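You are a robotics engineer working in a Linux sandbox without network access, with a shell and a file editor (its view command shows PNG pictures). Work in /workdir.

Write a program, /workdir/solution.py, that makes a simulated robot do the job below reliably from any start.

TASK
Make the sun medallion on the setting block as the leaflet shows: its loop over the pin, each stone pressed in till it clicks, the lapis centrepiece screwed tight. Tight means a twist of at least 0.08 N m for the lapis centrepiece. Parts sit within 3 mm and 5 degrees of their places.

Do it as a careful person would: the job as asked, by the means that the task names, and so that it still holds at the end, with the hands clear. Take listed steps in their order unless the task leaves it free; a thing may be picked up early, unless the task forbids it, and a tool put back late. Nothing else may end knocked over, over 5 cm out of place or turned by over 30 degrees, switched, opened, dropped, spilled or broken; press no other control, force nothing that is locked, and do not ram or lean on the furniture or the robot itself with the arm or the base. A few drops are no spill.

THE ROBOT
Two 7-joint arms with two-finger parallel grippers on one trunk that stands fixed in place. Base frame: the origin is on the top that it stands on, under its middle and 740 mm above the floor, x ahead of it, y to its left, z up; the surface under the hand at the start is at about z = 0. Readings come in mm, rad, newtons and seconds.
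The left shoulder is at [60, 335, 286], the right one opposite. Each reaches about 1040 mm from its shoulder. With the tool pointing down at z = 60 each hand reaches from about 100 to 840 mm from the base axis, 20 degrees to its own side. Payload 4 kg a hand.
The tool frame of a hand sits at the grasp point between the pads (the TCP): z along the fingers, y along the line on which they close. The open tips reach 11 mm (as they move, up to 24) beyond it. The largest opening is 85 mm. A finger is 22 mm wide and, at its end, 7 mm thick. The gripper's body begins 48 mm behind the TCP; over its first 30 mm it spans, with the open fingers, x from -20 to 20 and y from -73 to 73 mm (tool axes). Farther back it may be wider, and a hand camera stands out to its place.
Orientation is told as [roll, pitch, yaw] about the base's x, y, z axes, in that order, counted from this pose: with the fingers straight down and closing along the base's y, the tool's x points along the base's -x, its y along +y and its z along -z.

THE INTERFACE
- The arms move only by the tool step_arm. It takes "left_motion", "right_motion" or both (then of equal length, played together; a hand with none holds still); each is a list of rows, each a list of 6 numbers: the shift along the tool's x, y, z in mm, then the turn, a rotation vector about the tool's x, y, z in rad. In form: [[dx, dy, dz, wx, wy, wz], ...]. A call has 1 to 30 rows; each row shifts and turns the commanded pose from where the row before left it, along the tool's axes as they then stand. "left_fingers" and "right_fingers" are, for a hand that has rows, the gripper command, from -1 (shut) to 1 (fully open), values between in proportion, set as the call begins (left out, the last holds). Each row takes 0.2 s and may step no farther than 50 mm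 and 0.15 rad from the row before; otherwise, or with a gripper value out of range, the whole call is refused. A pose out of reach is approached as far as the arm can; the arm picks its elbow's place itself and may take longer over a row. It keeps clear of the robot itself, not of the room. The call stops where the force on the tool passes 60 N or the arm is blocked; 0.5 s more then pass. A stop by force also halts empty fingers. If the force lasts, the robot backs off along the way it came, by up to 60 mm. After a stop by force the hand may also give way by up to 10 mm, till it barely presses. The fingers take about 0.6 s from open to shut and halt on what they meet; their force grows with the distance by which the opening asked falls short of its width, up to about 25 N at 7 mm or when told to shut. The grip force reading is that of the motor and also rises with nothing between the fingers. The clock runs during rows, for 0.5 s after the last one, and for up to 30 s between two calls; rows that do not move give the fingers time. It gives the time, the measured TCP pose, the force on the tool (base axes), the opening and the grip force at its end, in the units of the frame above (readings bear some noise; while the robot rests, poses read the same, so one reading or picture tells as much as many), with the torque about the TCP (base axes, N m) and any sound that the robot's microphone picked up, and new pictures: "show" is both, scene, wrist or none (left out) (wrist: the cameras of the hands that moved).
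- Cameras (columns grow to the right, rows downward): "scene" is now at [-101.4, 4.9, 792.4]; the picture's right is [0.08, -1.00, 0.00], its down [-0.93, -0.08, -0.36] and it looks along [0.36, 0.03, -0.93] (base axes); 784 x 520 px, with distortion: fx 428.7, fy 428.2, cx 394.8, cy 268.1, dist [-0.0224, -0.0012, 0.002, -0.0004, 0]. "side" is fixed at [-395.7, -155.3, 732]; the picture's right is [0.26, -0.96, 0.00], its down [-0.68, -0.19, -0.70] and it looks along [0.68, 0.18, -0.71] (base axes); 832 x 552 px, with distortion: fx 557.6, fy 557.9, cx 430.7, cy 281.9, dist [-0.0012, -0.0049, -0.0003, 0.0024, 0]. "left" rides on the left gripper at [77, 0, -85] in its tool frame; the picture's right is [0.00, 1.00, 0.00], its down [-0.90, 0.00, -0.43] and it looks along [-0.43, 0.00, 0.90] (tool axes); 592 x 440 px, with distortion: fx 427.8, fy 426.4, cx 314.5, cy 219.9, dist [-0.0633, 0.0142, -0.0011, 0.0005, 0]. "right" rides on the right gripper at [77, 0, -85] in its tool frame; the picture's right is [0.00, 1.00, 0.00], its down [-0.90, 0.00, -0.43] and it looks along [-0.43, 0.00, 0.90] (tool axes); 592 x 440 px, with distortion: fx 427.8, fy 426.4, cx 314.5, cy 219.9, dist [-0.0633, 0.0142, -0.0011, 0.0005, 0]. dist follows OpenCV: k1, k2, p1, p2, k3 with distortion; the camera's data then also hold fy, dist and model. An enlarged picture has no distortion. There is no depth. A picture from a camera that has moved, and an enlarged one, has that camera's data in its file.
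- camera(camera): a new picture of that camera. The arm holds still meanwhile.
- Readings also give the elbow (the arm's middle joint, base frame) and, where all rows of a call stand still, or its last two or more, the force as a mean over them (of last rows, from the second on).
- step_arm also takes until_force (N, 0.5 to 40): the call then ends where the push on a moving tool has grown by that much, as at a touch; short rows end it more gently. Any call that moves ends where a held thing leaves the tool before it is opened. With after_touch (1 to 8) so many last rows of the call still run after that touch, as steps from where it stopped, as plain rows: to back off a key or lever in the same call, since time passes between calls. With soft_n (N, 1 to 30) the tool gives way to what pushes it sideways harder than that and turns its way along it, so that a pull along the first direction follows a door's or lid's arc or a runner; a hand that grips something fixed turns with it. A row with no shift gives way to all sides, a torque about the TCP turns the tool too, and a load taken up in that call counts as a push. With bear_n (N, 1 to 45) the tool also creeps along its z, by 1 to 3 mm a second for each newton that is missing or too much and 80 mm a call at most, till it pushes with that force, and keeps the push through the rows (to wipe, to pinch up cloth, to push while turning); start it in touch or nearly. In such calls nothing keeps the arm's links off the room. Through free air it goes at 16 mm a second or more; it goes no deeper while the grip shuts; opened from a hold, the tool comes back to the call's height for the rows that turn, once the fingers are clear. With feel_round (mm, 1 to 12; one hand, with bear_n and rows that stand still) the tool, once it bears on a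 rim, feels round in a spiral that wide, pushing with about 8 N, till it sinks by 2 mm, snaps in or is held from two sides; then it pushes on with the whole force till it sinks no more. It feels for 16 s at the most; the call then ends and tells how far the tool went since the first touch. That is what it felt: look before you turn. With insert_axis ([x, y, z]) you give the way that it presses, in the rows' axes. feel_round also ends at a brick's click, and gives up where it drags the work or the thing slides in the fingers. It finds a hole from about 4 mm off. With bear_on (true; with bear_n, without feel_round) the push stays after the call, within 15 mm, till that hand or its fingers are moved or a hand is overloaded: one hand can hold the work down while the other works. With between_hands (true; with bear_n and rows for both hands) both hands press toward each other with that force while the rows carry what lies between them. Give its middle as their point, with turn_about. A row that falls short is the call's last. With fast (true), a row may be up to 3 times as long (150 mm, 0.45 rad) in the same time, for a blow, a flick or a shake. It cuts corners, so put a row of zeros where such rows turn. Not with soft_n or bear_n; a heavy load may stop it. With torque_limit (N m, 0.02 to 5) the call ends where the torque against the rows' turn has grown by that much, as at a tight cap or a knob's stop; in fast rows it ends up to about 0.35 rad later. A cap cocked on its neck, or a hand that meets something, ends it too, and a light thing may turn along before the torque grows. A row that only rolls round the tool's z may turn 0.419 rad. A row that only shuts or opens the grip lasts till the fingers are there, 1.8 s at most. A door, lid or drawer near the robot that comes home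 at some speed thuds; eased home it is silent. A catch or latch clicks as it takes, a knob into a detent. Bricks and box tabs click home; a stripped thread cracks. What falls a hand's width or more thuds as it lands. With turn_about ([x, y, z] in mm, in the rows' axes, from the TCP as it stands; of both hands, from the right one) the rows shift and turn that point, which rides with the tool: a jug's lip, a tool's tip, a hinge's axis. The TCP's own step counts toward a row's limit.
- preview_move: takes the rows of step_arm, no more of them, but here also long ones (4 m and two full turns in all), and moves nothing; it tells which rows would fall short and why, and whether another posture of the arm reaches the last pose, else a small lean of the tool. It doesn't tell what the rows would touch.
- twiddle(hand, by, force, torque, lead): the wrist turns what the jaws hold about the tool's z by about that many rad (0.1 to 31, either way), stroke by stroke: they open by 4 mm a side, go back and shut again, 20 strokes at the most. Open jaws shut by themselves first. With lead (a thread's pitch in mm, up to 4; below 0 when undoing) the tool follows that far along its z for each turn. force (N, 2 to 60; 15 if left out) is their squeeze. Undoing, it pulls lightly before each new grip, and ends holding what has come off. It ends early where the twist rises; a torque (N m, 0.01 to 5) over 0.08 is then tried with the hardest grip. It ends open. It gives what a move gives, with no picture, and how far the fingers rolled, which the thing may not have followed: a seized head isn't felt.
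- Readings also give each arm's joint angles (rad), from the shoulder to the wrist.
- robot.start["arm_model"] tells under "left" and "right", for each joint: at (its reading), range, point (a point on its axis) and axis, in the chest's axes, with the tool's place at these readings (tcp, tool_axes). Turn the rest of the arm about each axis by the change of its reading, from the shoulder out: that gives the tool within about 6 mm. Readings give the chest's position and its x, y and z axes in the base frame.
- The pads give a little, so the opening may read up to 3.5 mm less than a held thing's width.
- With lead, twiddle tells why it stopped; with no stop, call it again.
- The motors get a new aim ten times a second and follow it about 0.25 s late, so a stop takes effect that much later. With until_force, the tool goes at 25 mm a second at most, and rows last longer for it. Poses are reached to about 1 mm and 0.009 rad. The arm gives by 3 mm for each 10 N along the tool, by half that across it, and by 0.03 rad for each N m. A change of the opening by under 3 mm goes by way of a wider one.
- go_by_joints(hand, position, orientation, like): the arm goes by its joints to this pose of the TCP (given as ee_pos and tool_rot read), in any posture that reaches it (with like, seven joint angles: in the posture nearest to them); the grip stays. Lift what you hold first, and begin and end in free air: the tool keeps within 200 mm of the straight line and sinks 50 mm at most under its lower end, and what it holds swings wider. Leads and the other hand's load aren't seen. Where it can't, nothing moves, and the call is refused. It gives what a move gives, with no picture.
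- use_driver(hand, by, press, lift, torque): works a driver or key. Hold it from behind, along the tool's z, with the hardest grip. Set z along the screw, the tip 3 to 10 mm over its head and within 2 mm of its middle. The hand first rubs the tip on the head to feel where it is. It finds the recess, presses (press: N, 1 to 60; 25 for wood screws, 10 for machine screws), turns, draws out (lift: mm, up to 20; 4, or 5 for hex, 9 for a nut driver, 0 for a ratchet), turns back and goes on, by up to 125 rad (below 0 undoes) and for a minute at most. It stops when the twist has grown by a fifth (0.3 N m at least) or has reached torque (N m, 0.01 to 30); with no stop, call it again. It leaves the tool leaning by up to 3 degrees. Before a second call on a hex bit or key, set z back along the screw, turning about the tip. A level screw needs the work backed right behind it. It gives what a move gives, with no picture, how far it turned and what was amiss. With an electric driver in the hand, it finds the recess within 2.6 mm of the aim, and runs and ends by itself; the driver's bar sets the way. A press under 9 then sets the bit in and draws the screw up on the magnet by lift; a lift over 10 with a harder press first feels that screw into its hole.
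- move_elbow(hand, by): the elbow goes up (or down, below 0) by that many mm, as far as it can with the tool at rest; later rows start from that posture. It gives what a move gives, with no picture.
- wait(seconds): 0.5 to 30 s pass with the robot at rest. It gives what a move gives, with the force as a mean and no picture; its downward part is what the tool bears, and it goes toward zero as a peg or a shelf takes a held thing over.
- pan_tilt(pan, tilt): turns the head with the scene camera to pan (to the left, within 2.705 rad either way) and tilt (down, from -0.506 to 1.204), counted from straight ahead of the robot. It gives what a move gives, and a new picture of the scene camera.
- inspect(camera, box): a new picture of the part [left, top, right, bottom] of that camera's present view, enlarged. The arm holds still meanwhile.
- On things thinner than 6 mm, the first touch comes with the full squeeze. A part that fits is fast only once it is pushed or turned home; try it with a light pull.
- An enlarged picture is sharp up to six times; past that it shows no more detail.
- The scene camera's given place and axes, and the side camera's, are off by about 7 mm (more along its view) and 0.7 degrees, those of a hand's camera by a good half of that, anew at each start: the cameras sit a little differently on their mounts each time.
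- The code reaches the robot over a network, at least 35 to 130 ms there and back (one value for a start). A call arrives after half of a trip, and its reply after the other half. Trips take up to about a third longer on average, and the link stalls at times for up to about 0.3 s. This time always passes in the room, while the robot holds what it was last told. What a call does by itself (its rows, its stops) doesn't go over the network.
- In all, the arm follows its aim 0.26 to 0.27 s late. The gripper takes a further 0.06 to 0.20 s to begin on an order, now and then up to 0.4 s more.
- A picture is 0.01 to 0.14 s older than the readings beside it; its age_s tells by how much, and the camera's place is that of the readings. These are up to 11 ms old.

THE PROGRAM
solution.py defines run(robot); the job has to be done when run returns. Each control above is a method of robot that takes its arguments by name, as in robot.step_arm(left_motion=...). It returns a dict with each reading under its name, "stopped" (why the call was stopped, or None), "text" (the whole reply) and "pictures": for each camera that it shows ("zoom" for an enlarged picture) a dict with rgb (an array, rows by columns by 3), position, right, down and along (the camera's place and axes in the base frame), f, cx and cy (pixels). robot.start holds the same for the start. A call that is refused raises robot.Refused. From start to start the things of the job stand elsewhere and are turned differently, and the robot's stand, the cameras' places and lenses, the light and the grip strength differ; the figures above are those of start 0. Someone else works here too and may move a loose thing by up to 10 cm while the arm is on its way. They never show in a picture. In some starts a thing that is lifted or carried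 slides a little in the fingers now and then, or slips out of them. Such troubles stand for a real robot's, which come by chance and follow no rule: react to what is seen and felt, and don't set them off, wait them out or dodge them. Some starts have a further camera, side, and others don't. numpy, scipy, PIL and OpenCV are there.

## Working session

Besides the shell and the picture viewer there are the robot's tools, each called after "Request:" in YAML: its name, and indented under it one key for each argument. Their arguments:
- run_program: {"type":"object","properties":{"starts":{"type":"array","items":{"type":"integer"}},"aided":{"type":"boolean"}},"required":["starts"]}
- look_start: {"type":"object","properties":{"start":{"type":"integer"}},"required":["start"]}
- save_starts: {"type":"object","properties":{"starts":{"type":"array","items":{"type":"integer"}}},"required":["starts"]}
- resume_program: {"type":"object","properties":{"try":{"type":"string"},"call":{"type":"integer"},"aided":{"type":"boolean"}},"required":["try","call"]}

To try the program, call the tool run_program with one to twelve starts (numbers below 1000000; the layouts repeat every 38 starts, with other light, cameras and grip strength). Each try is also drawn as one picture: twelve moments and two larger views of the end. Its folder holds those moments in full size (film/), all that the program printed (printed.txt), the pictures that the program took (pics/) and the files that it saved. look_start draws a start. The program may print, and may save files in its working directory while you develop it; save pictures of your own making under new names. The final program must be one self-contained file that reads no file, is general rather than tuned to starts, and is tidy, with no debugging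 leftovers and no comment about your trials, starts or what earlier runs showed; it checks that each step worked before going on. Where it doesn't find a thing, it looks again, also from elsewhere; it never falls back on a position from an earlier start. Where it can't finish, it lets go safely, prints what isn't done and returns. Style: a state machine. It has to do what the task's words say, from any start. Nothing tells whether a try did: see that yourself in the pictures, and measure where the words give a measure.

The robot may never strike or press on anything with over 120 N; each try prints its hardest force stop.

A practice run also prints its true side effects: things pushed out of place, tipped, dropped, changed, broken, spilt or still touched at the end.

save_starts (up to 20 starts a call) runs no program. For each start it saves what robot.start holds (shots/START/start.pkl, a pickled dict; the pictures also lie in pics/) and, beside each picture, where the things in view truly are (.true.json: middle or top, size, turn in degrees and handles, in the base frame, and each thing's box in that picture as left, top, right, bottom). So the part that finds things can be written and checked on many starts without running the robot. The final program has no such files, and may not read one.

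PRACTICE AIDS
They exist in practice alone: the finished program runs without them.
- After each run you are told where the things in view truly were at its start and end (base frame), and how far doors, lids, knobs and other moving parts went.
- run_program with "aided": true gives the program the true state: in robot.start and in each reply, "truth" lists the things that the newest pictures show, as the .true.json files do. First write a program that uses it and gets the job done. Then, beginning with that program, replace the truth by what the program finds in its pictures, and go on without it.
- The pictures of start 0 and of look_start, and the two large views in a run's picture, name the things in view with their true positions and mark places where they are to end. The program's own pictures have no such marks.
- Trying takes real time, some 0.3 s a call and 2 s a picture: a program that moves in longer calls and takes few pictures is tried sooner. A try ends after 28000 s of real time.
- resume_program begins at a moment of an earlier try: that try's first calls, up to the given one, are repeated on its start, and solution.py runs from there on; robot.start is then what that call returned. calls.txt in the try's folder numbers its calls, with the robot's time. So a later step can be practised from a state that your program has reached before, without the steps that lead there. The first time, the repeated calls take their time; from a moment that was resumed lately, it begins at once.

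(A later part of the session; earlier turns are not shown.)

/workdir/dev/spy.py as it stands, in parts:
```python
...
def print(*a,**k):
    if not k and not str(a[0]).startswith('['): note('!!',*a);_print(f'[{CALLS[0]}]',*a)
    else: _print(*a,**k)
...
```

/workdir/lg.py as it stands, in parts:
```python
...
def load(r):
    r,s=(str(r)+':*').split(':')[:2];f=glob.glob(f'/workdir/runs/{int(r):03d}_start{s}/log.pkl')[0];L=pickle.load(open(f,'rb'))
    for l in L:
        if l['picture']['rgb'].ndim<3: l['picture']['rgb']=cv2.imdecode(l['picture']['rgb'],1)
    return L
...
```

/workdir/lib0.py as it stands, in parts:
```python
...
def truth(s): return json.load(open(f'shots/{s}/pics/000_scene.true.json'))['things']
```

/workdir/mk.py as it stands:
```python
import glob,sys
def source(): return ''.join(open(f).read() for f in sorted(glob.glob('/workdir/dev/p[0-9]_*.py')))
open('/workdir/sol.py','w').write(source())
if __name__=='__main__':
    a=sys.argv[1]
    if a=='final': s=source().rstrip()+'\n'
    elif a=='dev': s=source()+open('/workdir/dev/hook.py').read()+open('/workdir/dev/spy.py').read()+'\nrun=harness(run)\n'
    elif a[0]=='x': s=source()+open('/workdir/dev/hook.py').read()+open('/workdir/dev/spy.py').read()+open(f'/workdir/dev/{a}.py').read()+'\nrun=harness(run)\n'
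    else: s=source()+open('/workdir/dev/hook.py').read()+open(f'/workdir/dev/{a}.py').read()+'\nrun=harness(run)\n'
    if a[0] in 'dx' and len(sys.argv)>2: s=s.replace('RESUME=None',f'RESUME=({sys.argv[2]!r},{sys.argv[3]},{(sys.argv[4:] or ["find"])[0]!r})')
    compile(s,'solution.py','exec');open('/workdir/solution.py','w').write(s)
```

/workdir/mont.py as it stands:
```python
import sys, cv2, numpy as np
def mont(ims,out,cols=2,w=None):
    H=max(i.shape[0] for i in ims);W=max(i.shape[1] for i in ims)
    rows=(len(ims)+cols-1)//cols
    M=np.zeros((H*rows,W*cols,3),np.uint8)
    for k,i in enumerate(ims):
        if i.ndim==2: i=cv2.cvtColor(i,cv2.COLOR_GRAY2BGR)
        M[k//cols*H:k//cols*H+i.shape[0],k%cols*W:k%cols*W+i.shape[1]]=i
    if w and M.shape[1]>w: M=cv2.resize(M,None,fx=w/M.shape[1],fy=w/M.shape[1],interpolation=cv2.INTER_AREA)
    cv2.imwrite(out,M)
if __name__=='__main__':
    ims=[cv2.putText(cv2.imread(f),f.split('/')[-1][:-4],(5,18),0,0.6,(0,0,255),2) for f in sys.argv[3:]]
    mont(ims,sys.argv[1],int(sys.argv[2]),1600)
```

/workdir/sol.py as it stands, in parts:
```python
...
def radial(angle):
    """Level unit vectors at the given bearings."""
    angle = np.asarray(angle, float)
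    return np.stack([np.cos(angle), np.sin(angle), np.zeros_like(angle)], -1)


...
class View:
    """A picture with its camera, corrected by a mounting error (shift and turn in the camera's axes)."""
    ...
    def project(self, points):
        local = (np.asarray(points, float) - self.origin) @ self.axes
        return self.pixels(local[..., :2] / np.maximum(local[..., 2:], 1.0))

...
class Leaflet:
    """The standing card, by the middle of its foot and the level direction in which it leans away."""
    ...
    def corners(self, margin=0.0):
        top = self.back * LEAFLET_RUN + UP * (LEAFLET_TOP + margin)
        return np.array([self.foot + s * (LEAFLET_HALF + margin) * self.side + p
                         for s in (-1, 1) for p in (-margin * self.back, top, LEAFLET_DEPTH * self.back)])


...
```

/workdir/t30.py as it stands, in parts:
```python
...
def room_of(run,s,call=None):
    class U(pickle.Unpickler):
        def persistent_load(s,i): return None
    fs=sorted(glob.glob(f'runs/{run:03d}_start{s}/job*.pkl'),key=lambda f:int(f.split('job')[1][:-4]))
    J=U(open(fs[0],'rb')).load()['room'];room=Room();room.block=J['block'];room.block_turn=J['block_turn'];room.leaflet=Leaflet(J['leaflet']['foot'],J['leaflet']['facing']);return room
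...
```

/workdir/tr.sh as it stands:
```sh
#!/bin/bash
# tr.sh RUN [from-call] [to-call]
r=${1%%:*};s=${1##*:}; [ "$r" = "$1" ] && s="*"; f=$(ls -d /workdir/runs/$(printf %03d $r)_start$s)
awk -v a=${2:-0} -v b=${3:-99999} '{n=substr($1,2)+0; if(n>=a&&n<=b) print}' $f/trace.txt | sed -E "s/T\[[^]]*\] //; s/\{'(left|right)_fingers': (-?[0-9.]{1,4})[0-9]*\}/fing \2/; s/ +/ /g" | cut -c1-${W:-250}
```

```bash
cd /workdir && cat dev/spy.py; cat > /tmp/a.py <<'EOF'
import sys; sys.path.insert(0,'/workdir')
from PIL import Image
ims=[Image.open(f'/workdir/runs/024_start16/film/{n}.png').convert('RGB') for n in ('05_130s','09_315s','10_389s','11_479s')]
w,h=ims[0].size;print(w,h)
o=Image.new('RGB',(2*w,2*h))
for i,m in enumerate(ims): o.paste(m,(i%2*w,i//2*h))
o.save('/workdir/v/a.png')
EOF
python3 /tmp/a.py; W=170 ./tr.sh 24:16 158 193
```

```text
def _spy(name):
    f=getattr(Job,name)
    def g(self,*a,**k):
        note('==',name,self.steps[0] if self.steps else '')
        if name in('find','inspect'): snap(self)
        return f(self,*a,**k)
    g.__name__=name;setattr(Job,name,g)
def snap(job):
    import io
    class P(pickle.Pickler):
        def persistent_id(s,o): return 'robot' if o is job.robot else None
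    b=io.BytesIO();P(b).dump(_plain(job,{}));open(f'job{CALLS[0]}.pkl','wb').write(b.getvalue())
def _plain(o,memo):
    if isinstance(o,(Job,Hand,Room,Part,Leaflet,Grip,Arm)):
        if id(o) not in memo:
            d=memo[id(o)]={'__class':type(o).__name__};d.update({k:_plain(v,memo) for k,v in o.__dict__.items() if k!='survey'})
        return memo[id(o)]
    if isinstance(o,list): return [_plain(v,memo) for v in o]
    return o
def _rich(o,memo):
    if isinstance(o,dict) and '__class' in o:
        if id(o) not in memo:
            x=memo[id(o)]=object.__new__(globals()[o['__class']]);x.__dict__.update({k:_rich(v,memo) for k,v in o.items() if k!='__class'})
        return memo[id(o)]
    if isinstance(o,list): return [_rich(v,memo) for v in o]
    return o
for _n in 'survey calibrate find approach grasp put_down lay_plate carry_gem press_stone start_thread tighten inspect recover give_up peer_at look_from_head press_home search_block take_stray'.split():
    if hasattr(Job,_n): _spy(_n)
def _f(x):
    if isinstance(x,np.ndarray) and x.shape==(3,3): return np.degrees(Rotation.from_matrix(x).as_euler('xyz'))
    if isinstance(x,(tuple,list)): return '('+' '.join(str(_f(y)) for y in x)+')'
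    if isinstance(x,(float,np.floating)): return round(float(x),3)
    if isinstance(x,Grip): return f'{x.hand.name} {x.place} {_f(x.axes@TOOL_DOWN)} gap {x.gap}'
    return x
def _tell(name,cls=None):
    f=getattr(cls,name) if cls else globals()[name]
    def g(*a,**k):
        r=f(*a,**k);note('     >',name,_f(r));return r
    if cls: setattr(cls,name,g)
    else: globals()[name]=g
for _n in 'find_block find_plate find_gems fit_plate fit_mount find_pins fit_gem pose_gem kind_at'.split(): _tell(_n)
for _n in 'choose_grip misfit foot_height press_on'.split(): _tell(_n,Job)
_hv=Job.head_view
def _headv(self,picture,*a,**k):
    p=dict(picture);p['rgb']=cv2.imencode('.png',p['rgb'])[1];LOG.append(dict(tag='head',call=CALLS[0],hand='scene',place=np.zeros(3),picture=p));note('   pic',len(LOG)-1,'head');return _hv(self,picture,*a,**k)
Job.head_view=_headv
_print=print
def print(*a,**k):
    if not k and not str(a[0]).startswith('['): note('!!',*a);_print(f'[{CALLS[0]}]',*a)
    else: _print(*a,**k)
RESUME=None
if RESUME:
    def run(robot):
        folder,call,state=RESUME
        class U(pickle.Unpickler):
            def persistent_load(s,i): return robot
        job=_rich(U(open(f'/workdir/runs/{folder}/job{call}.pkl','rb')).load(),{});CALLS[0]=call
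        fresh=pickle.load(open(f'/workdir/runs/{folder}/first.pkl','rb'));robot.start=fresh
        new=Job(robot)
        for o,n in [(job,new),(job.room,new.room)]+list(zip(job.hands,new.hands)):
            for k,v in n.__dict__.items(): o.__dict__.setdefault(k,v)
        job.survey=getattr(job,state);job.work()
else:
    _run=run
    def run(robot):
        pickle.dump(dict(robot.start),open('first.pkl','wb'));_run(robot)
640 400
[158] step_ r t309.5 p[347.6, 200.4, 85.2] r[0.004, 0.0, 2.618] F[-0.7, 1.0, 0.1] g15.9/23.8 q7 -1.609 
[159] step_ r t311.5 p[348.3, 199.8, 78.2] r[0.002, 0.0, 2.618] F[0.4, 1.0, -0.1] g15.9/24.1 q7 -1.607 {'until_force': 6.0} stopped in row 7 (right hand): touch ['heard: 
[159] > foot_height 3.10
[160] step_ r t313.7 p[348.3, 199.8, 78.2] r[0.002, 0.0, 2.618] F[-0.1, -0.6, 0.5] g21.8/0.1 q7 -1.607 fing -0.48 
[161] step_ r t314.9 p[348.6, 199.5, 111.4] r[0.002, 0.0, 2.618] F[0.1, 0.7, -1.1] g21.8/0.1 q7 -1.606 
[161] == press_home ('howlite', -67.5)
[161] == find ('howlite', -67.5)
[161] == approach ('howlite', -67.5)
[161] > choose_grip right [ 457.95 -128.1 29.38] [ 0. 0. 150.] gap 27.0
[162] go_by r t317.6 p[458.4, -127.9, 109.4] r[0.0, 0.0, 2.618] F[-1.0, 0.7, -0.3] g21.8/0.0 q7 -0.993 
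[163] pic 43 look_round
[163] > find_gems ()
[163] == find ('howlite', -67.5)
[163] == peer_at ('howlite', -67.5)
[164] go_by r t319.0 p[470.9, -135.2, 158.6] r[0.002, 0.002, 2.618] F[0.1, -0.1, -0.4] g21.8/0.0 q7 -0.965 
[165] pic 44 look_round
[165] > find_gems ((howlite [ 510.77 -139.68 0. ]) (howlite [521.99 -98.02 0. ]) (None [594.87 -62.44 0. ]))
[165] == approach ('howlite', -67.5)
[165] > choose_grip right [ 510.77 -139.68 29.38] [ 0. 0. 150.] gap 27.0
[166] go_by r t320.4 p[502.5, -132.0, 119.5] r[-0.012, -0.009, 2.635] F[-22.0, 5.9, 22.6] g24.4/0.0 q7 -0.909 
[167] pic 45 look_round
[167] > find_gems ()
[167] == find ('howlite', -67.5)
[167] == peer_at ('howlite', -67.5)
[168] go_by r t321.8 p[522.4, -147.6, 157.8] r[0.003, -0.002, 2.618] F[-3.0, -0.9, 1.0] g22.7/0.0 q7 -0.894 
[169] pic 46 look_round
[169] > find_gems ()
[169] == approach ('howlite', -67.5)
[169] > choose_grip right [462.45 139.19 29.38] [ 0. 0. 150.] gap 27.0
[170] go_by r t324.3 p[462.4, 140.0, 109.2] r[0.004, 0.002, 2.618] F[0.2, 0.9, -0.7] g21.6/0.1 q7 -1.386 
[171] pic 47 look_round
[171] > find_gems ((howlite [485.91 28.71 0. ]) (None [472.27 46.86 0. ]) (None [384.84 105.32 0. ]))
[171] == find ('howlite', -67.5)
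[171] == search_block ('howlite', -67.5)
[171] == peer_at ('howlite', -67.5)
[172] go_by r t325.6 p[475.7, 131.5, 158.4] r[0.002, 0.0, 2.618] F[-0.7, -0.7, 0.1] g21.6/0.1 q7 -1.36 
[173] pic 48 look_round
[173] > find_gems ((carnelian [500.08 299.57 0. ]) (turquoise [311.76 27.63 0. ]) (howlite [504.07 26.43 0. ]) (howlite [555.46 295.66 0. ]) (None [470.33 54.68 0. ]) (No
[173] == approach ('howlite', -67.5)
[173] > choose_grip right [504.07 26.43 29.38] [ 0. 0. 150.] gap 27.0
[174] go_by r t327.4 p[498.3, 32.9, 119.3] r[-0.018, -0.005, 2.633] F[-13.9, 3.1, 15.7] g23.3/0.1 q7 -1.19 
[175] pic 49 look_round
[175] > find_gems ((None [386.38 103.36 0. ]))
[175] == find ('howlite', -67.5)
[175] == peer_at ('howlite', -67.5)
[176] go_by r t328.8 p[517.0, 19.3, 158.5] r[0.0, 0.0, 2.618] F[0.9, 0.5, -0.4] g21.7/0.0 q7 -1.173 
[177] pic 50 look_round
[177] > find_gems ()
[177] == approach ('howlite', -67.5)
[177] > choose_grip right [370.53 295.94 29.38] [ 0. 0. 150.] gap 27.0
[178] go_by r t331.6 p[370.6, 295.7, 109.0] r[0.003, 0.002, 2.618] F[-0.3, -0.4, 0.6] g21.7/0.0 q7 -1.623 
[179] pic 51 look_round
[179] > find_gems ((howlite [424.49 233.47 0. ]) (howlite [368.39 288.76 0. ]) (None [263.6 229.52 0. ]))
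[179] > choose_grip right [368.39 288.76 29.38] [ 0. 0. 150.] gap 27.0
[179] == grasp ('howlite', -67.5)
[180] step_ r t333.6 p[368.5, 288.0, 49.5] r[0.002, 0.0, 2.618] F[-0.1, -1.0, -0.7] g26.5/0.0 q7 -1.618 fing -0.36 
[181] pic 52 examine
[181] > pose_gem ([370.28 288.76 7.5 ] [0. 0. 1.] 0.761 howlite)
[182] step_ r t335.1 p[370.5, 288.8, 48.3] r[0.003, 0.0, 2.618] F[-0.3, 0.0, 0.6] g26.5/0.1 q7 -1.616 
[183] step_ r t337.9 p[369.7, 289.2, 29.8] r[0.003, 0.0, 2.618] F[0.1, 0.0, -0.5] g26.5/0.1 q7 -1.616 {'until_force': 4.0} 
[184] step_ r t339.9 p[369.6, 289.2, 29.7] r[0.003, 0.0, 2.618] F[0.0, 0.3, 0.6] g15.6/23.6 q7 -1.616 fing -1.0 
[185] step_ r t341.7 p[370.0, 287.6, 108.8] r[0.003, 0.002, 2.618] F[-0.2, -0.8, 0.6] g15.6/23.9 q7 -1.616 
[185] == carry_gem ('howlite', -67.5)
[186] go_by r t345.4 p[349.3, 131.4, 109.7] r[-0.002, -0.002, -2.747] F[-0.1, -0.4, 0.0] g15.6/23.9 q7 -0.611 
[186] == press_stone ('howlite', -67.5)
[187] step_ r t347.0 p[348.9, 130.7, 88.1] r[-0.002, -0.002, -2.747] F[-0.1, 0.5, -0.1] g15.6/24.4 q7 -0.611 
[188] pic 53 misfit
[188] > fit_plate ([335.64 165.6 46. ] [0. 0. 0.34] 0.906)
[188] > fit_gem ([349.39 130.85 65.9 ] 0.534)
[188] > misfit [0.38 1.21 0. ]
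[189] step_ r t349.3 p[349.0, 131.6, 78.3] r[-0.002, 0.0, -2.747] F[0.2, 1.5, 2.0] g15.6/23.1 q7 -0.613 {'until_force': 6.0} stopped in row 8 (right hand): touch ['heard:
[189] > foot_height 2.60
[190] step_ r t351.3 p[349.0, 131.6, 78.3] r[-0.002, 0.0, -2.747] F[-0.4, 0.1, 0.1] g21.7/0.1 q7 -0.613 fing -0.48 
[191] step_ r t352.5 p[349.0, 130.5, 111.0] r[-0.002, 0.0, -2.747] F[-0.1, -0.2, -1.1] g21.7/0.1 q7 -0.613 
[191] == press_home ('turquoise', 112.5)
[191] == find ('turquoise', 112.5)
[191] == approach ('turquoise', 112.5)
[191] > choose_grip left [ 214.17 -126.05 30.88] [ 0. 0. 165.] gap 27.0
[192] go_by r t356.3 p[185.4, -297.9, 439.9] r[-0.005, -0.002, 2.888] F[-1.4, -0.3, -0.6] g21.7/0.1 q7 -0.592 
[193] go_by l t361.1 p[213.7, -125.8, 110.4] r[-0.005, 0.004, 2.881] F[-0.3, -0.6, -0.3] g27.1/0.1 q7 -0.99 
```

View /workdir/v/a.png

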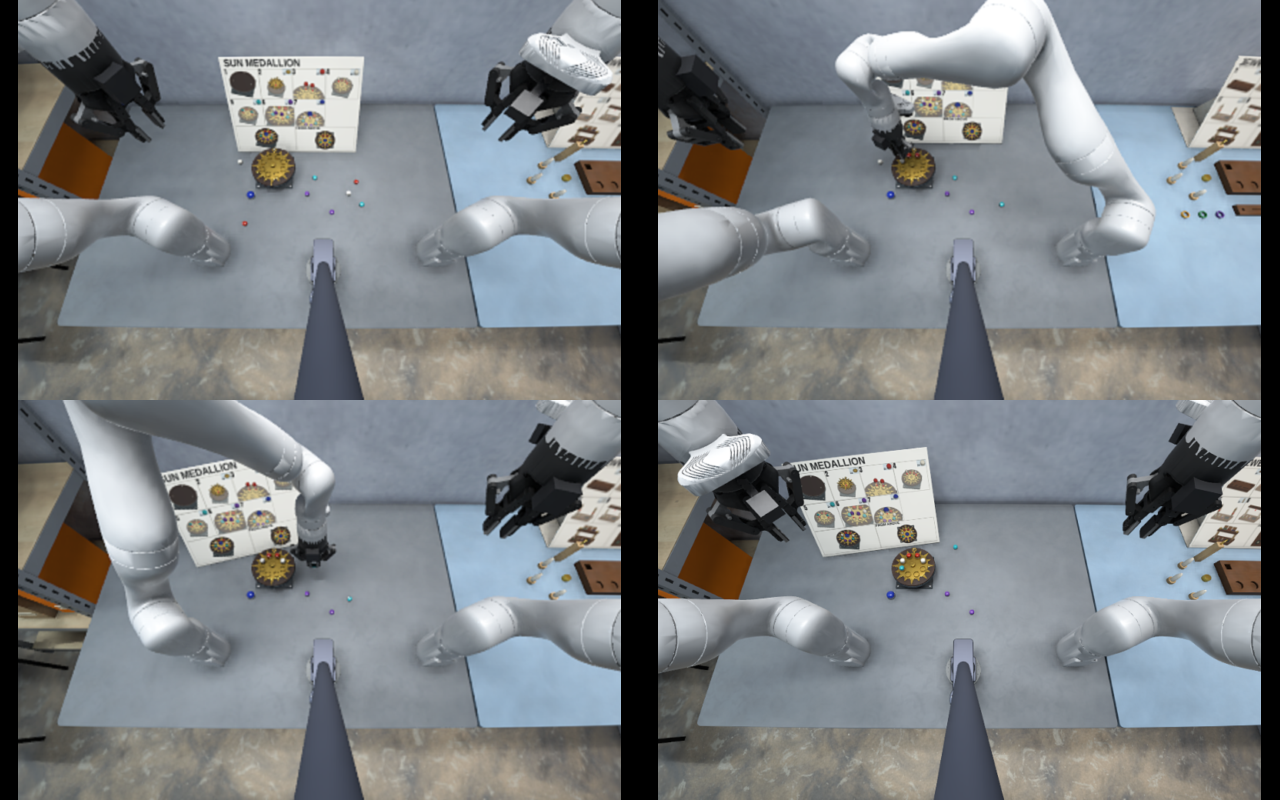

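```bash
cd /workdir && cat t20.py | head -30; cat t30.py | head -30; cat lib0.py | head -30; cat > /tmp/a.py <<'EOF'
import sys; sys.path.insert(0,'/workdir')
import pickle,glob,numpy as np,re
class U(pickle.Unpickler):
    def persistent_load(s,i): return None
from lib0 import truth
for d in sorted(glob.glob('/workdir/runs/02[134]_start*')):
    s=int(d.split('start')[1]);fs=sorted(glob.glob(d+'/job*.pkl'),key=lambda f:int(re.findall(r'job(\d+)',f)[0]))
    if not fs: continue
    j=U(open(fs[0],'rb')).load();l=j['room']['leaflet']
    t=truth(s)[-1];f=np.radians(t['yaw']+90);foot=np.array(t['centre'][:2])-96.5*np.array([np.cos(f),np.sin(f)])
    print(d[-11:],np.round(l['foot'][:2]-foot,1),round(np.degrees(l['facing']-f),1),np.round(j['head_shift'],1))
EOF
python3 /tmp/a.py
```

```text
import mk,time,sys
from sol import *
from t19 import groups,mont
np.set_printoptions(precision=2,suppress=True,linewidth=200)
def view(l):
    v=View(l['picture'],l['mount'])
    for h in finger_hulls(l['gap'],1.0): v.hide(l['place']+h@l['axes'].T)
    return v
def draw(v,kind,m,a,txt):
    im=v.rgb[:,:,::-1].copy();S=GemShape(v,kind,m,a)
    for p in S.edges: cv2.circle(im,tuple(np.int32(np.round(p))),2,(0,255,0),-1)
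    c=np.int32(v.project(m));r=int(1.7*gem_profile(kind)[2,0]*v.focal[0]/np.linalg.norm(m-v.origin))
    im=cv2.resize(cv2.getRectSubPix(im,(2*r,2*r),tuple(map(float,c))),(200,200),interpolation=cv2.INTER_AREA)
    return cv2.putText(im,txt,(3,14),0,0.5,(0,0,255),1)
if __name__=='__main__':
  G=groups();ims=[];rng=np.random.default_rng(0)
  for i,g in enumerate(G):
    V=[view(l) for l in g['z']];near=g['P']+np.r_[rng.uniform(-4,4,2),0];o=f"{i} {g['kind'][:4]} t{g['t']['tilt']}";t0=time.time()
    for sel in ([0],[-1],[0,1][:len(V)]):
        m,a,sc,k=pose_gem([V[j] for j in sel],g['kind'],near,True)
        o+=f" | {(m-g['P'])[:2]} {np.degrees(np.arccos(a[2])):.0f}@{np.degrees(np.arctan2(a[1],a[0])):.0f} {sc:.2f} {k[:4]}"
        if sel==[0]: ims.append(draw(V[0],g['kind'],m,a,str(i)))
    print(o,f'{time.time()-t0:.1f}s')
  mont(ims,'v/a.png',7,1400)
import mk,lg,pickle,glob,sys
from sol import *
from t20 import view
from mont import mont
def room_of(run,s,call=None):
    class U(pickle.Unpickler):
        def persistent_load(s,i): return None
    fs=sorted(glob.glob(f'runs/{run:03d}_start{s}/job*.pkl'),key=lambda f:int(f.split('job')[1][:-4]))
    J=U(open(fs[0],'rb')).load()['room'];room=Room();room.block=J['block'];room.block_turn=J['block_turn'];room.leaflet=Leaflet(J['leaflet']['foot'],J['leaflet']['facing']);return room
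if __name__=='__main__':
  ims=[]
  for s,idx in((8,(24,25,70,71)),(25,(32,)),(0,(18,19))):
    L=lg.load(f'23:{s}');room=room_of(23,s)
    for i in idx:
        v=view(L[i]);room.hide_in(v);im=v.rgb[:,:,::-1].copy();im[v.clear==0,2]=220;ims.append(cv2.putText(cv2.resize(im,(440,330)),f'{s}.{i}',(3,20),0,0.7,(0,255,0),2))
  mont(ims,'v/a.png',4,1760)
import pickle, json, numpy as np, cv2
np.set_printoptions(precision=3, suppress=True, linewidth=200)
def proj(c,P):
    P=np.asarray(P,float)-c['position']
    x=P@c['right'];y=P@c['down'];z=P@c['along']
    x=x/z;y=y/z
    if 'dist' in c:
        k1,k2,p1,p2,k3=c['dist'];r=x*x+y*y;g=1+k1*r+k2*r*r+k3*r**3
        x,y=x*g+2*p1*x*y+p2*(r+2*x*x),y*g+p1*(r+2*y*y)+2*p2*x*y
    return np.stack([c['f']*x+c['cx'],c.get('fy',c['f'])*y+c['cy']],-1)
def warp(c,P):
    uv=proj(c,P).astype(np.float32)
    return cv2.remap(c['rgb'],uv[...,0],uv[...,1],cv2.INTER_CUBIC)
def start(s): return pickle.load(open(f'shots/{s}/start.pkl','rb'))
def truth(s): return json.load(open(f'shots/{s}/pics/000_scene.true.json'))['things']
/021_start0 [ 8.5 -4.4] -2.5 [ 4.  -8.6  0. ]
021_start19 [11.8  1. ] -1.1 [2.  7.9 0. ]
021_start20 [12.9  7.1] -2.7 [ 2.5 -2.5  0. ]
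021_start27 [12.2  1.6] -0.7 [ -7.  -16.7   0. ]
/021_start3 [ 8.1 -2.1] 0.0 [12.1  0.5  0. ]
021_start34 [15.2  2.5] 1.5 [6.3 3.1 0. ]
/023_start0 [ 8.5 -4.4] -2.5 [ 4.1 -8.7  0. ]
023_start17 [12.3 -2. ] -0.7 [-8.  -8.1  0. ]
023_start21 [6.5 0.7] 0.8 [-4.2  9.6  0. ]
023_start24 [13.4  3.8] 0.1 [-12.8   5.    0. ]
023_start25 [ 2.6 -0.8] -0.1 [ 2.9 -1.8  0. ]
023_start35 [ 3.2 -2.9] -0.5 [  1.9 -10.1   0. ]
/023_start6 [10.5  2.4] -1.3 [ -6.  -28.9   0. ]
/023_start8 [8.6 1.3] -1.7 [2.7 2.9 0. ]
/024_start0 [ 8.5 -4.4] -2.5 [ 4.  -8.7  0. ]
024_start11 [27.4 -7.2] 1.5 [-9.4 10.7  0. ]
024_start12 [14.2  5. ] -0.9 [-5.9 -9.3  0. ]
024_start13 [10.   1.3] -0.3 [10.1 -8.4  0. ]
024_start14 [12.   2.7] -0.2 [ 5.6 -0.6  0. ]
024_start15 [11.4  0. ] -0.3 [6.8 5.2 0. ]
024_start16 [256.6 139.7] -16.2 [2.2 6.  0. ]
024_start25 [ 2.7 -0.8] -0.1 [ 3.  -1.8  0. ]
/024_start5 [14.5  1.8] -1.1 [-2.3 -0.4  0. ]
/024_start7 [13.8  2.6] 0.4 [ 9.4 -2.2  0. ]
/024_start8 [8.6 1.4] -1.7 [2.7 3.  0. ]
/024_start9 [8.3 3.8] -1.3 [2.9 2.1 0. ]
```

```bash
cd /workdir && cat lg.py mont.py; python3 -c "
from lib0 import *
print(truth(16)[-1])"; cat > t32.py <<'EOF'
import mk,lg,pickle,glob,sys
from sol import *
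from t30 import room_of
from mont import mont
from lib0 import truth,start
def true_leaflet(s):
    t=truth(s)[-1];f=np.radians(t['yaw']+90);return Leaflet(np.array(t['centre'])-radial(f)*96.5,f)
def draw(v,ls):
    im=v.rgb[:,:,::-1].copy()
    for l,c in zip(ls,((0,255,0),(0,0,255),(255,0,0))):
        k=l.corners()[[0,1,4,3,0]]
        P=np.concatenate([np.linspace(a,b,40) for a,b in zip(k,k[1:])]);P=P[(P-v.origin)@v.axes[:,2]>10]
        for p in v.project(P): cv2.circle(im,tuple(np.int32(np.round(p))),1,c,-1)
    return im
if __name__=='__main__':
  ims=[]
  for s in (11,16):
    L=lg.load(f'24:{s}');room=room_of(24,s)
    J=pickle.load(open(f'runs/024_start{s}/first.pkl','rb'))
    mounts={l['hand']:l['mount'] for l in L if l.get('calibrated')}
    print([(i,l['tag']) for i,l in enumerate(L[:12])])
    for i in (0,1,2,3,4,5):
        v=View(L[i]['picture'],mounts.get(L[i]['hand']))
        ims.append(cv2.resize(draw(v,[true_leaflet(s),room.leaflet]),(580,420)))
  mont(ims,'v/a.png',3,1740)
EOF
python3 t32.py
```

```text
import pickle,cv2,sys,glob,numpy as np
from mont import mont
def load(r):
    r,s=(str(r)+':*').split(':')[:2];f=glob.glob(f'/workdir/runs/{int(r):03d}_start{s}/log.pkl')[0];L=pickle.load(open(f,'rb'))
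    for l in L:
        if l['picture']['rgb'].ndim<3: l['picture']['rgb']=cv2.imdecode(l['picture']['rgb'],1)
    return L
if __name__=='__main__':
    L=load(sys.argv[1]);idx=[int(a) for a in sys.argv[3:]] or range(len(L))
    mont([cv2.putText(L[i]['picture']['rgb'][:,:,::-1].copy(),f"{i} {L[i]['tag']} z{L[i]['place'][2]:.0f}",(5,18),0,0.6,(0,0,255),2) for i in idx],'v/a.png',int(sys.argv[2]),1700)
import sys, cv2, numpy as np
def mont(ims,out,cols=2,w=None):
    H=max(i.shape[0] for i in ims);W=max(i.shape[1] for i in ims)
    rows=(len(ims)+cols-1)//cols
    M=np.zeros((H*rows,W*cols,3),np.uint8)
    for k,i in enumerate(ims):
        if i.ndim==2: i=cv2.cvtColor(i,cv2.COLOR_GRAY2BGR)
        M[k//cols*H:k//cols*H+i.shape[0],k%cols*W:k%cols*W+i.shape[1]]=i
    if w and M.shape[1]>w: M=cv2.resize(M,None,fx=w/M.shape[1],fy=w/M.shape[1],interpolation=cv2.INTER_AREA)
    cv2.imwrite(out,M)
if __name__=='__main__':
    ims=[cv2.putText(cv2.imread(f),f.split('/')[-1][:-4],(5,18),0,0.6,(0,0,255),2) for f in sys.argv[3:]]
    mont(ims,sys.argv[1],int(sys.argv[2]),1600)
{'name': 'leaflet', 'centre': [513.0, 93.0, 133.0], 'size': [420.0, 193.0, 265.0], 'yaw': -90.0, 'tilt': 0, 'foot_top_z': [0.0, 265.0], 'box': [367, 118, 559, 270]}
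[(0, 'head'), (1, 'head'), (2, 'look_at_block'), (3, 'look_at_block'), (4, 'look_at_block'), (5, 'look_at_block'), (6, 'look_at_block'), (7, 'look_at_block'), (8, 'look_at_block'), (9, 'look_at_block'), (10, 'look_round'), (11, 'examine')]
[(0, 'head'), (1, 'head'), (2, 'head'), (3, 'head'), (4, 'head'), (5, 'look_at_block'), (6, 'look_at_block'), (7, 'look_at_block'), (8, 'look_at_block'), (9, 'look_at_block'), (10, 'look_at_block'), (11, 'look_at_block')]
```

View /workdir/v/a.png

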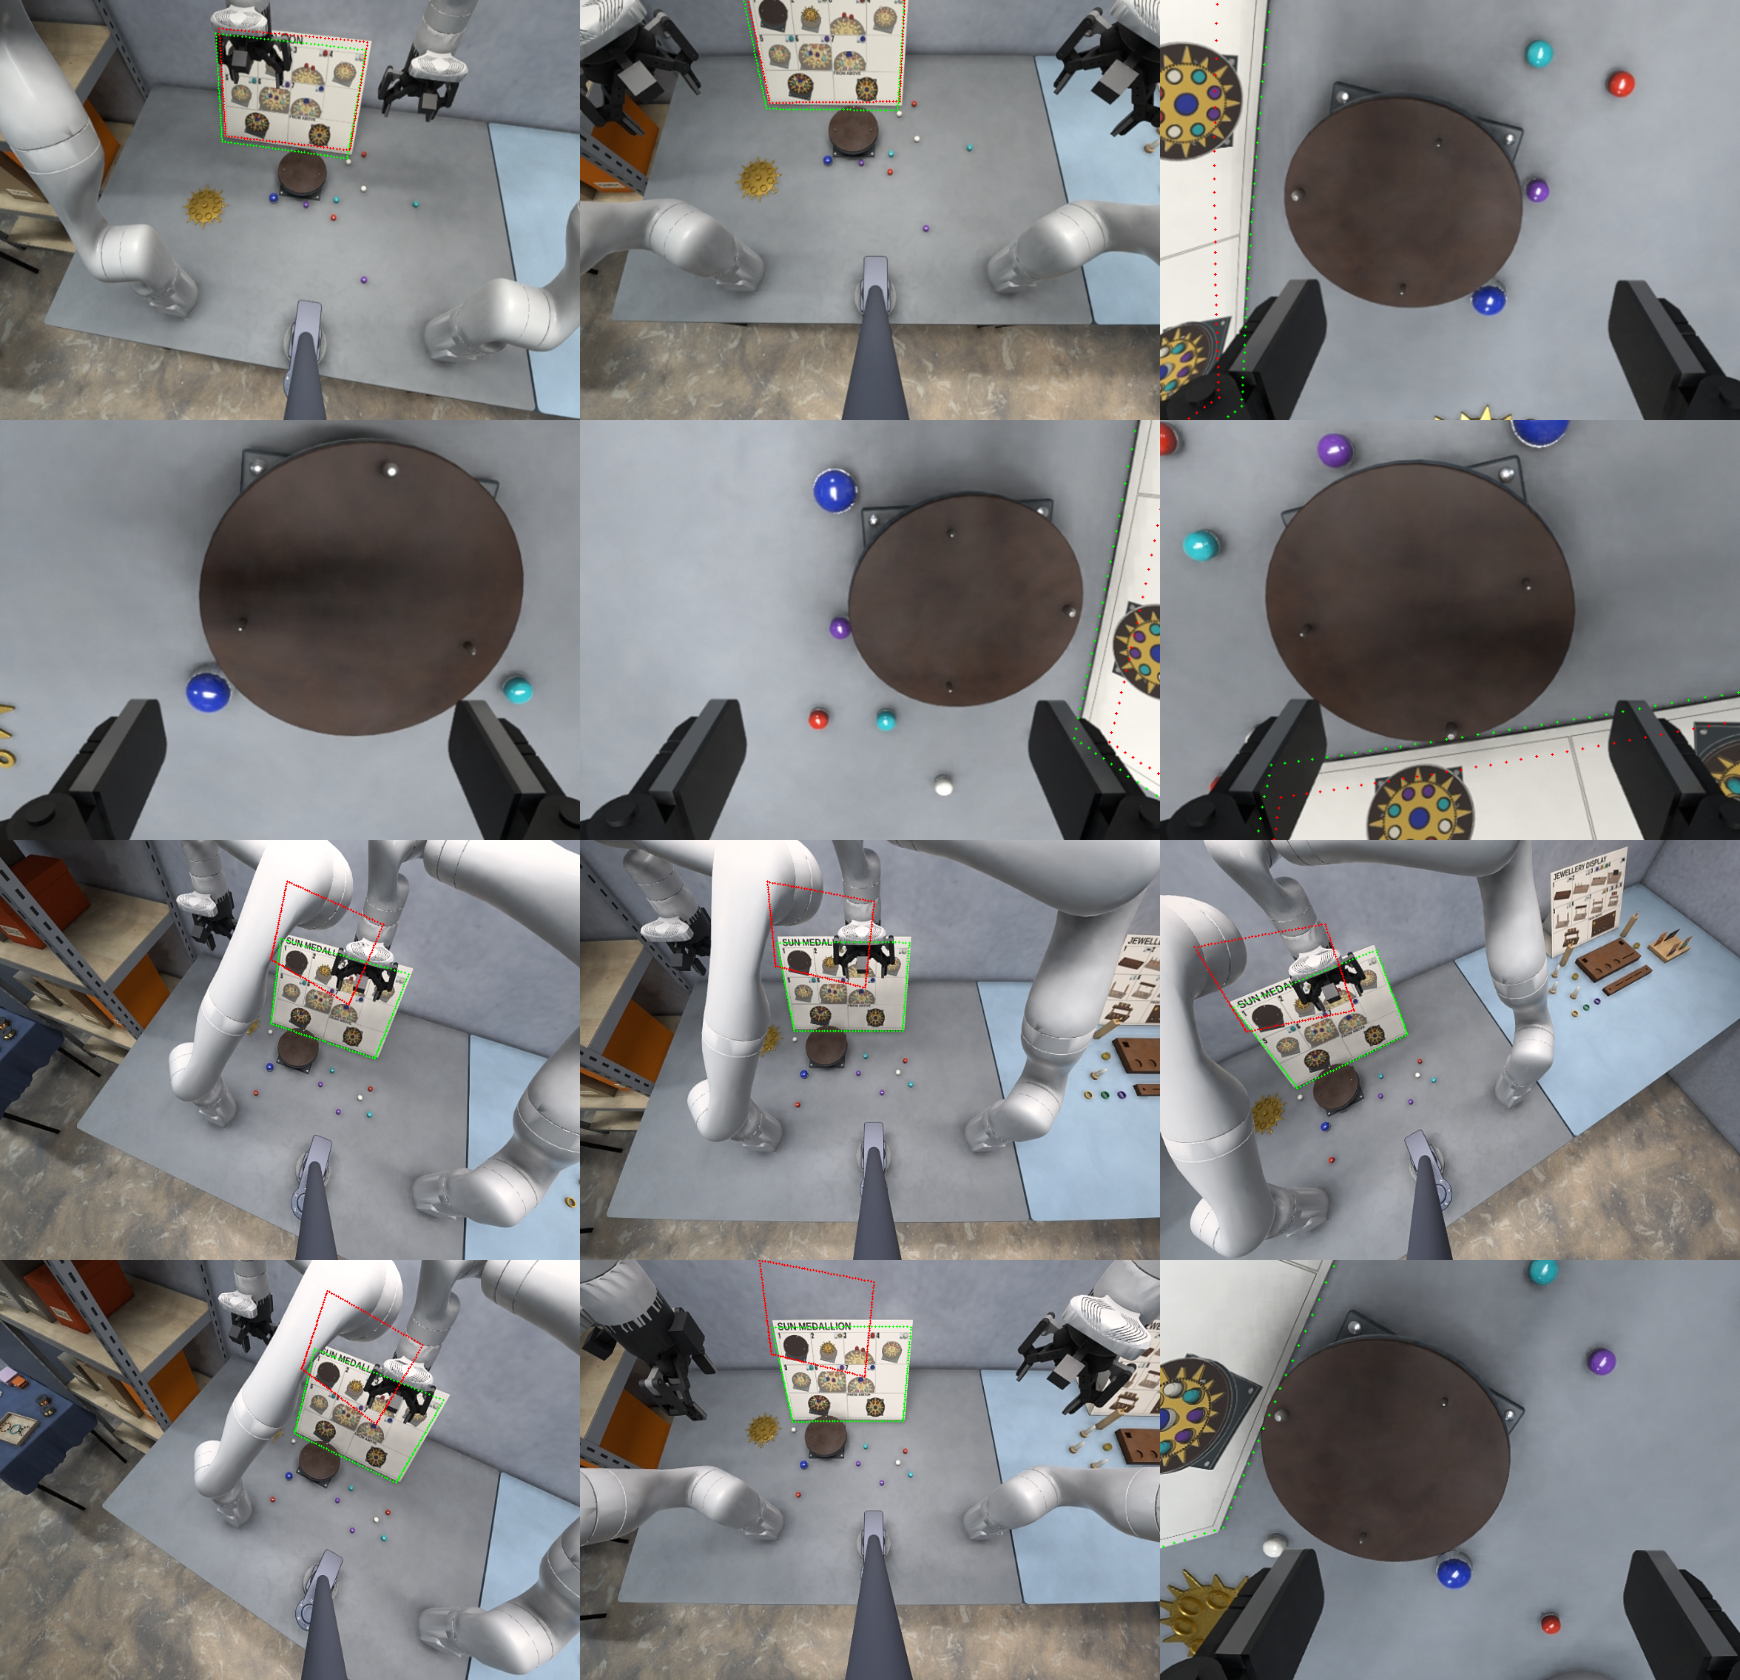

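```bash
cd /workdir && W=200 ./tr.sh 24:14 176 270 | grep -v "pic \|find_gems ()" | cut -c1-190 | head -120
```

```text
[176] step_ r t320.3 p[258.4, 270.5, 25.9] r[0.004, 0.0, -1.047] F[0.1, 0.7, -0.5] g38.9/0.0 q7 0.845 {'until_force': 4.0} 
[177] step_ r t322.5 p[258.4, 270.5, 25.9] r[0.004, 0.0, -1.047] F[-0.1, 0.2, 0.5] g27.6/34.2 q7 0.845 fing -1.0 
[178] step_ r t324.2 p[258.1, 270.5, 106.1] r[0.004, 0.0, -1.047] F[-0.5, -0.4, -0.5] g27.6/33.2 q7 0.84 
[178] == carry_gem ('lapis', None)
[179] go_by r t326.6 p[436.2, 65.0, 106.1] r[-0.003, -0.002, -1.307] F[0.0, -0.3, 0.3] g0.0/24.5 q7 1.03 stopped (right hand): the held thing left the tool; the commanded pose is now the mea
[179] !! Setback: the right arm was stopped: stopped (right hand): the held thing left the tool; the commanded pose is now the measured one
[179] == recover ('lapis', None)
[180] step_ r t328.4 p[436.2, 65.1, 106.0] r[-0.003, -0.002, -1.307] F[-0.4, 0.9, -0.8] g0.0/23.9 q7 1.03 fing -1.0 
[182] step_ r t331.7 p[435.6, 64.7, 115.5] r[-0.003, 0.0, -1.307] F[0.7, -0.1, 0.2] g0.0/24.6 q7 1.028 
[182] == press_home ('lapis', None)
[182] == find ('lapis', None)
[182] == search_block ('lapis', None)
[182] == peer_at ('lapis', None)
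[182] == look_from_head ('lapis', None)
[183] go_by r t335.5 p[185.9, -297.7, 439.8] r[0.004, 0.002, -1.756] F[-0.3, 1.0, -0.3] g0.0/24.0 q7 1.014 
[185] > find_gems ((None [379.66 205.09 0. ]) (None [521.49 219.38 0. ]))
[186] > find_gems ((howlite [-228.57 260.93 0. ]) (howlite [-98.92 339.53 0. ]) (howlite [-124.71 466.98 0. ]) (None [-54.91 153.29 0. ]) (None [-188.91 249.16 0. ]) (None [-57. 466.17 0. ])
[187] > find_gems ((None [ 532.95 -137.84 0. ]) (None [532. -95.25 0. ]))
[188] > find_gems ((howlite [ 284.11 -534.64 0. ]))
[188] == approach ('lapis', None)
[188] > choose_grip right [-96.58 335.47 26.76] [ 0. 11.46 -60. ] gap 38.0
[189] step_ r t341.8 p[186.1, -298.4, 439.8] r[0.002, 0.002, -1.756] F[-0.6, -0.3, -0.6] g38.4/0.0 q7 1.018 fing -0.10 
[190] go_by l t350.7 p[-156.8, 227.2, 440.0] r[0.0, 0.003, 2.409] F[-1.0, -0.2, 0.4] g21.6/0.0 q7 -1.944 
[191] go_by_joints REFUSED it found no way there; nothing moved
[192] go_by r t353.3 p[253.0, 37.8, 481.1] r[0.066, 0.068, -1.373] F[0.8, 0.4, 0.2] g38.4/0.2 q7 0.67 
[193] go_by_joints REFUSED it found no way there; nothing moved
[193] !! Setback: the right arm can't go there: it found no way there; nothing moved
[193] == recover ('lapis', None)
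[193] == press_home ('lapis', None)
[193] == find ('lapis', None)
[193] == approach ('lapis', None)
[193] > choose_grip right [-96.58 335.47 26.76] [ 0. 11.46 -60. ] gap 38.0
[194] go_by l t354.8 p[-156.8, 227.2, 439.9] r[-0.002, 0.003, 2.372] F[-0.9, 0.1, -0.2] g21.6/0.0 q7 -1.908 
[195] go_by_joints REFUSED it found no way there; nothing moved
[196] go_by_joints REFUSED it found no way there; nothing moved
[196] !! Setback: the right arm can't go there: it found no way there; nothing moved
[196] == recover ('lapis', None)
[196] == press_home ('lapis', None)
[196] == find ('lapis', None)
[196] == approach ('lapis', None)
[196] > choose_grip right [-95.82 332.04 27.38] [ 0. 20.05 -67.5 ] gap 38.0
[197] go_by l t360.8 p[141.0, 228.5, 439.7] r[0.006, -0.002, -2.242] F[0.7, 0.0, -0.1] g21.6/0.1 q7 -1.866 
[198] go_by r t363.2 p[69.1, -200.6, 440.2] r[0.003, 0.002, -1.307] F[-0.1, 0.3, -0.3] g38.4/0.0 q7 0.258 
[199] go_by r t367.6 p[-85.7, 306.5, 102.5] r[0.0, 0.345, -1.18] F[0.0, 0.9, -0.5] g38.4/0.1 q7 0.225 
[200] == find ('lapis', None)
[200] == peer_at ('lapis', None)
[201] go_by r t369.2 p[-76.3, 284.0, 167.9] r[0.0, 0.349, -1.181] F[0.3, -1.2, 0.4] g38.4/0.0 q7 0.222 
[202] go_by r t371.7 p[81.4, -31.3, 179.5] r[-0.001, 0.004, -1.431] F[-0.4, 0.2, -0.7] g38.4/0.1 q7 0.211 
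[203] go_by r t380.7 p[-58.3, 268.7, 136.1] r[-0.005, -0.45, 2.1] F[0.0, -0.5, -1.1] g38.4/0.1 q7 -2.604 
[204] > find_gems ((howlite [-59.61 359.8 0. ]) (None [ 20.32 294. 0. ]) (None [-58.6 320.23 0. ]) (None [-94.93 362.93 0. ]) (None [-83.73 403.79 0. ]) (None [ 36.91 440.1 0. ]) (None [ 32.
[204] == look_from_head ('lapis', None)
[205] go_by r t384.0 p[146.6, -139.0, 259.8] r[-0.002, 0.002, 1.704] F[-0.5, 0.7, 0.2] g38.4/0.1 q7 -2.601 
[206] go_by r t386.8 p[185.8, -298.3, 439.9] r[-0.003, -0.005, 1.501] F[-0.8, -0.2, -0.2] g38.4/0.0 q7 -2.009 
[208] > find_gems ((howlite [707.54 533.13 0. ]) (None [379.62 205. 0. ]) (None [521.5 218.92 0. ]) (None [681.18 503.96 0. ]))
[209] > find_gems ((None [-53.46 511.31 0. ]))
[210] > find_gems ((None [ 532.92 -137.83 0. ]) (None [532. -95.25 0. ]))
[211] > find_gems ((howlite [ 284.11 -534.64 0. ]))
[211] == approach ('lapis', None)
[211] > choose_grip None
[211] == peer_at ('lapis', None)
[212] go_by r t396.1 p[61.4, 223.1, 136.0] r[0.0, -0.446, 2.098] F[-0.7, 0.2, 0.7] g38.4/0.1 q7 -2.351 
[213] > find_gems ((None [-52.9 185.5 0. ]) (None [ 23.04 295.09 0. ]) (None [-50.62 320.73 0. ]))
[213] == find ('lapis', None)
[213] == look_from_head ('lapis', None)
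[214] go_by r t401.1 p[186.3, -298.1, 440.2] r[0.0, 0.003, 1.499] F[-0.2, 0.2, 0.3] g38.4/0.0 q7 -2.021 
[216] > find_gems ((howlite [707.69 533.24 0. ]) (None [522.69 168.26 0. ]) (None [379.65 205.01 0. ]) (None [521.5 217.09 0. ]) (None [681.18 503.96 0. ]))
[217] > find_gems ((None [-57.42 466.33 0. ]) (None [-53.46 511.31 0. ]))
[218] > find_gems ((None [ 533. -138.55 0. ]) (None [531.79 -94.22 0. ]))
[219] > find_gems ((howlite [ 284.11 -534.64 0. ]) (None [-55.48 -58.78 0. ]))
[219] == approach ('lapis', None)
[219] > choose_grip right [-46.42 181.76 26.42] [ 0. -8.59 150. ] gap 39.0
[220] go_by r t409.0 p[-36.3, 176.3, 105.4] r[-0.001, -0.154, 2.616] F[-0.2, 0.6, 0.1] g38.4/0.0 q7 -2.152 
[221] == find ('lapis', None)
[221] == peer_at ('lapis', None)
[222] go_by r t410.8 p[-40.4, 178.8, 158.5] r[0.0, -0.005, 2.622] F[0.0, -0.6, 0.5] g38.4/0.0 q7 -2.283 
[223] > find_gems ((None [-57.68 235.6 0. ]))
[223] == look_from_head ('lapis', None)
[224] go_by r t415.0 p[177.3, -273.6, 439.9] r[-0.002, -0.003, 1.7] F[-0.3, 0.4, -0.2] g38.4/0.0 q7 -1.957 
[225] go_by r t416.1 p[186.0, -298.2, 439.8] r[0.0, 0.0, 1.501] F[0.4, -0.4, -0.4] g38.4/0.0 q7 -1.993 
[227] > find_gems ((howlite [707.54 533.13 0. ]) (None [379.61 204.99 0. ]) (None [521.49 219.49 0. ]) (None [681.18 503.96 0. ]))
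[228] > find_gems ((None [-56.45 466.5 0. ]) (None [-53.46 511.31 0. ]))
[229] > find_gems ((None [ 532.97 -137.82 0. ]) (None [532. -95.25 0. ]))
[230] > find_gems ((howlite [ 284.11 -534.64 0. ]))
[230] == approach ('lapis', None)
[230] > choose_grip right [-52.39 230.31 26.42] [ 0. -8.59 135. ] gap 39.0
[231] go_by l t424.9 p[-62.8, 286.5, 439.4] r[0.0, 0.002, 2.103] F[0.5, 0.4, -0.1] g21.6/0.0 q7 -1.773 
[232] go_by r t428.9 p[-44.2, 221.8, 105.4] r[-0.003, -0.147, 2.355] F[-0.1, 0.0, -0.4] g38.4/0.0 q7 -2.463 
[233] > find_gems ((None [-57.01 265.05 0. ]))
[233] == find ('lapis', None)
[233] == peer_at ('lapis', None)
[234] go_by r t452.8 p[185.7, -297.9, 439.7] r[-0.002, -0.002, 1.503] F[0.2, 0.3, -0.5] g38.4/0.0 q7 -2.011 
[235] go_by l t458.6 p[140.9, 228.6, 440.1] r[0.0, -0.002, -2.375] F[0.8, 0.4, -1.0] g21.6/0.0 q7 -1.73 
[236] go_by r t462.0 p[74.9, -120.5, 259.8] r[-0.004, 0.0, 2.381] F[-0.2, 0.7, 0.6] g38.4/0.0 q7 -2.258 
[237] go_by r t465.1 p[-44.9, 228.3, 158.4] r[-0.004, 0.002, 2.614] F[0.8, 0.6, -0.6] g38.4/0.2 q7 -2.283 
[238] > find_gems ((howlite [-56.34 422.15 0. ]) (None [-57.23 325.95 0. ]) (None [ 16.06 368.69 0. ]))
[238] == look_from_head ('lapis', None)
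[239] go_by r t468.7 p[182.4, -56.3, 180.2] r[0.0, -0.005, 2.281] F[0.8, 0.3, 0.0] g38.4/0.0 q7 -1.986 
[240] go_by r t472.4 p[185.9, -298.1, 440.0] r[-0.005, 0.002, 1.496] F[0.2, 0.2, -1.5] g38.4/0.1 q7 -2.016 
[242] > find_gems ((howlite [694.63 518.54 0. ]) (None [522.69 168.26 0. ]) (None [379.68 204.99 0. ]) (None [521.49 219.49 0. ]) (None [664.79 490.94 0. ]))
[243] > find_gems ((None [-57. 466.17 0. ]) (None [-53.46 511.31 0. ]))
[244] > find_gems ((None [ 532.87 -137.13 0. ]) (None [532. -95.25 0. ]))
[245] > find_gems ((howlite [ 284.11 -534.64 0. ]))
[245] == approach ('lapis', None)
[245] > choose_grip None
[245] == peer_at ('lapis', None)
[246] go_by l t484.4 p[16.7, 450.5, 136.5] r[-0.004, -0.45, -1.573] F[1.8, 0.5, -0.4] g21.6/0.0 q7 0.134 
[247] == find ('lapis', None)
[247] == look_from_head ('lapis', None)
[248] go_by l t490.8 p[186.2, 297.9, 440.2] r[0.0, 0.0, 2.651] F[-0.8, 0.4, 0.2] g21.6/0.0 q7 0.145 
[250] > find_gems ((None [379.54 205.26 0. ]) (None [521.5 216. 0. ]))
[251] > find_gems ((None [-228.92 261.02 0. ]) (None [-97.66 340.54 0. ]) (None [-57. 466.17 0. ]) (None [-53.46 511.31 0. ]))
[252] > find_gems ((None [ 532.95 -137.84 0. ]) (None [532. -95.25 0. ]))
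[253] > find_gems ((howlite [ 284.11 -534.64 0. ]))
[253] == approach ('lapis', None)
[253] > choose_grip left [687.39 520.48 26.42] [ -0. -8.59 -15. ] gap 39.0
[254] step_ l t497.1 p[186.3, 297.9, 440.0] r[0.0, 0.0, 2.651] F[-0.1, 0.4, 0.7] g39.5/0.0 q7 0.145 fing -0.08 
[255] go_by l t505.4 p[675.8, 523.4, 105.3] r[0.0, -0.146, -0.264] F[-0.1, -0.4, 0.5] g39.5/0.1 q7 -2.498 
[256] == find ('lapis', None)
[256] == peer_at ('lapis', None)
[257] go_by l t508.1 p[612.1, 518.7, 136.8] r[0.002, -0.449, -0.003] F[-0.2, -0.6, -0.6] g39.5/0.1 q7 -2.562 
```

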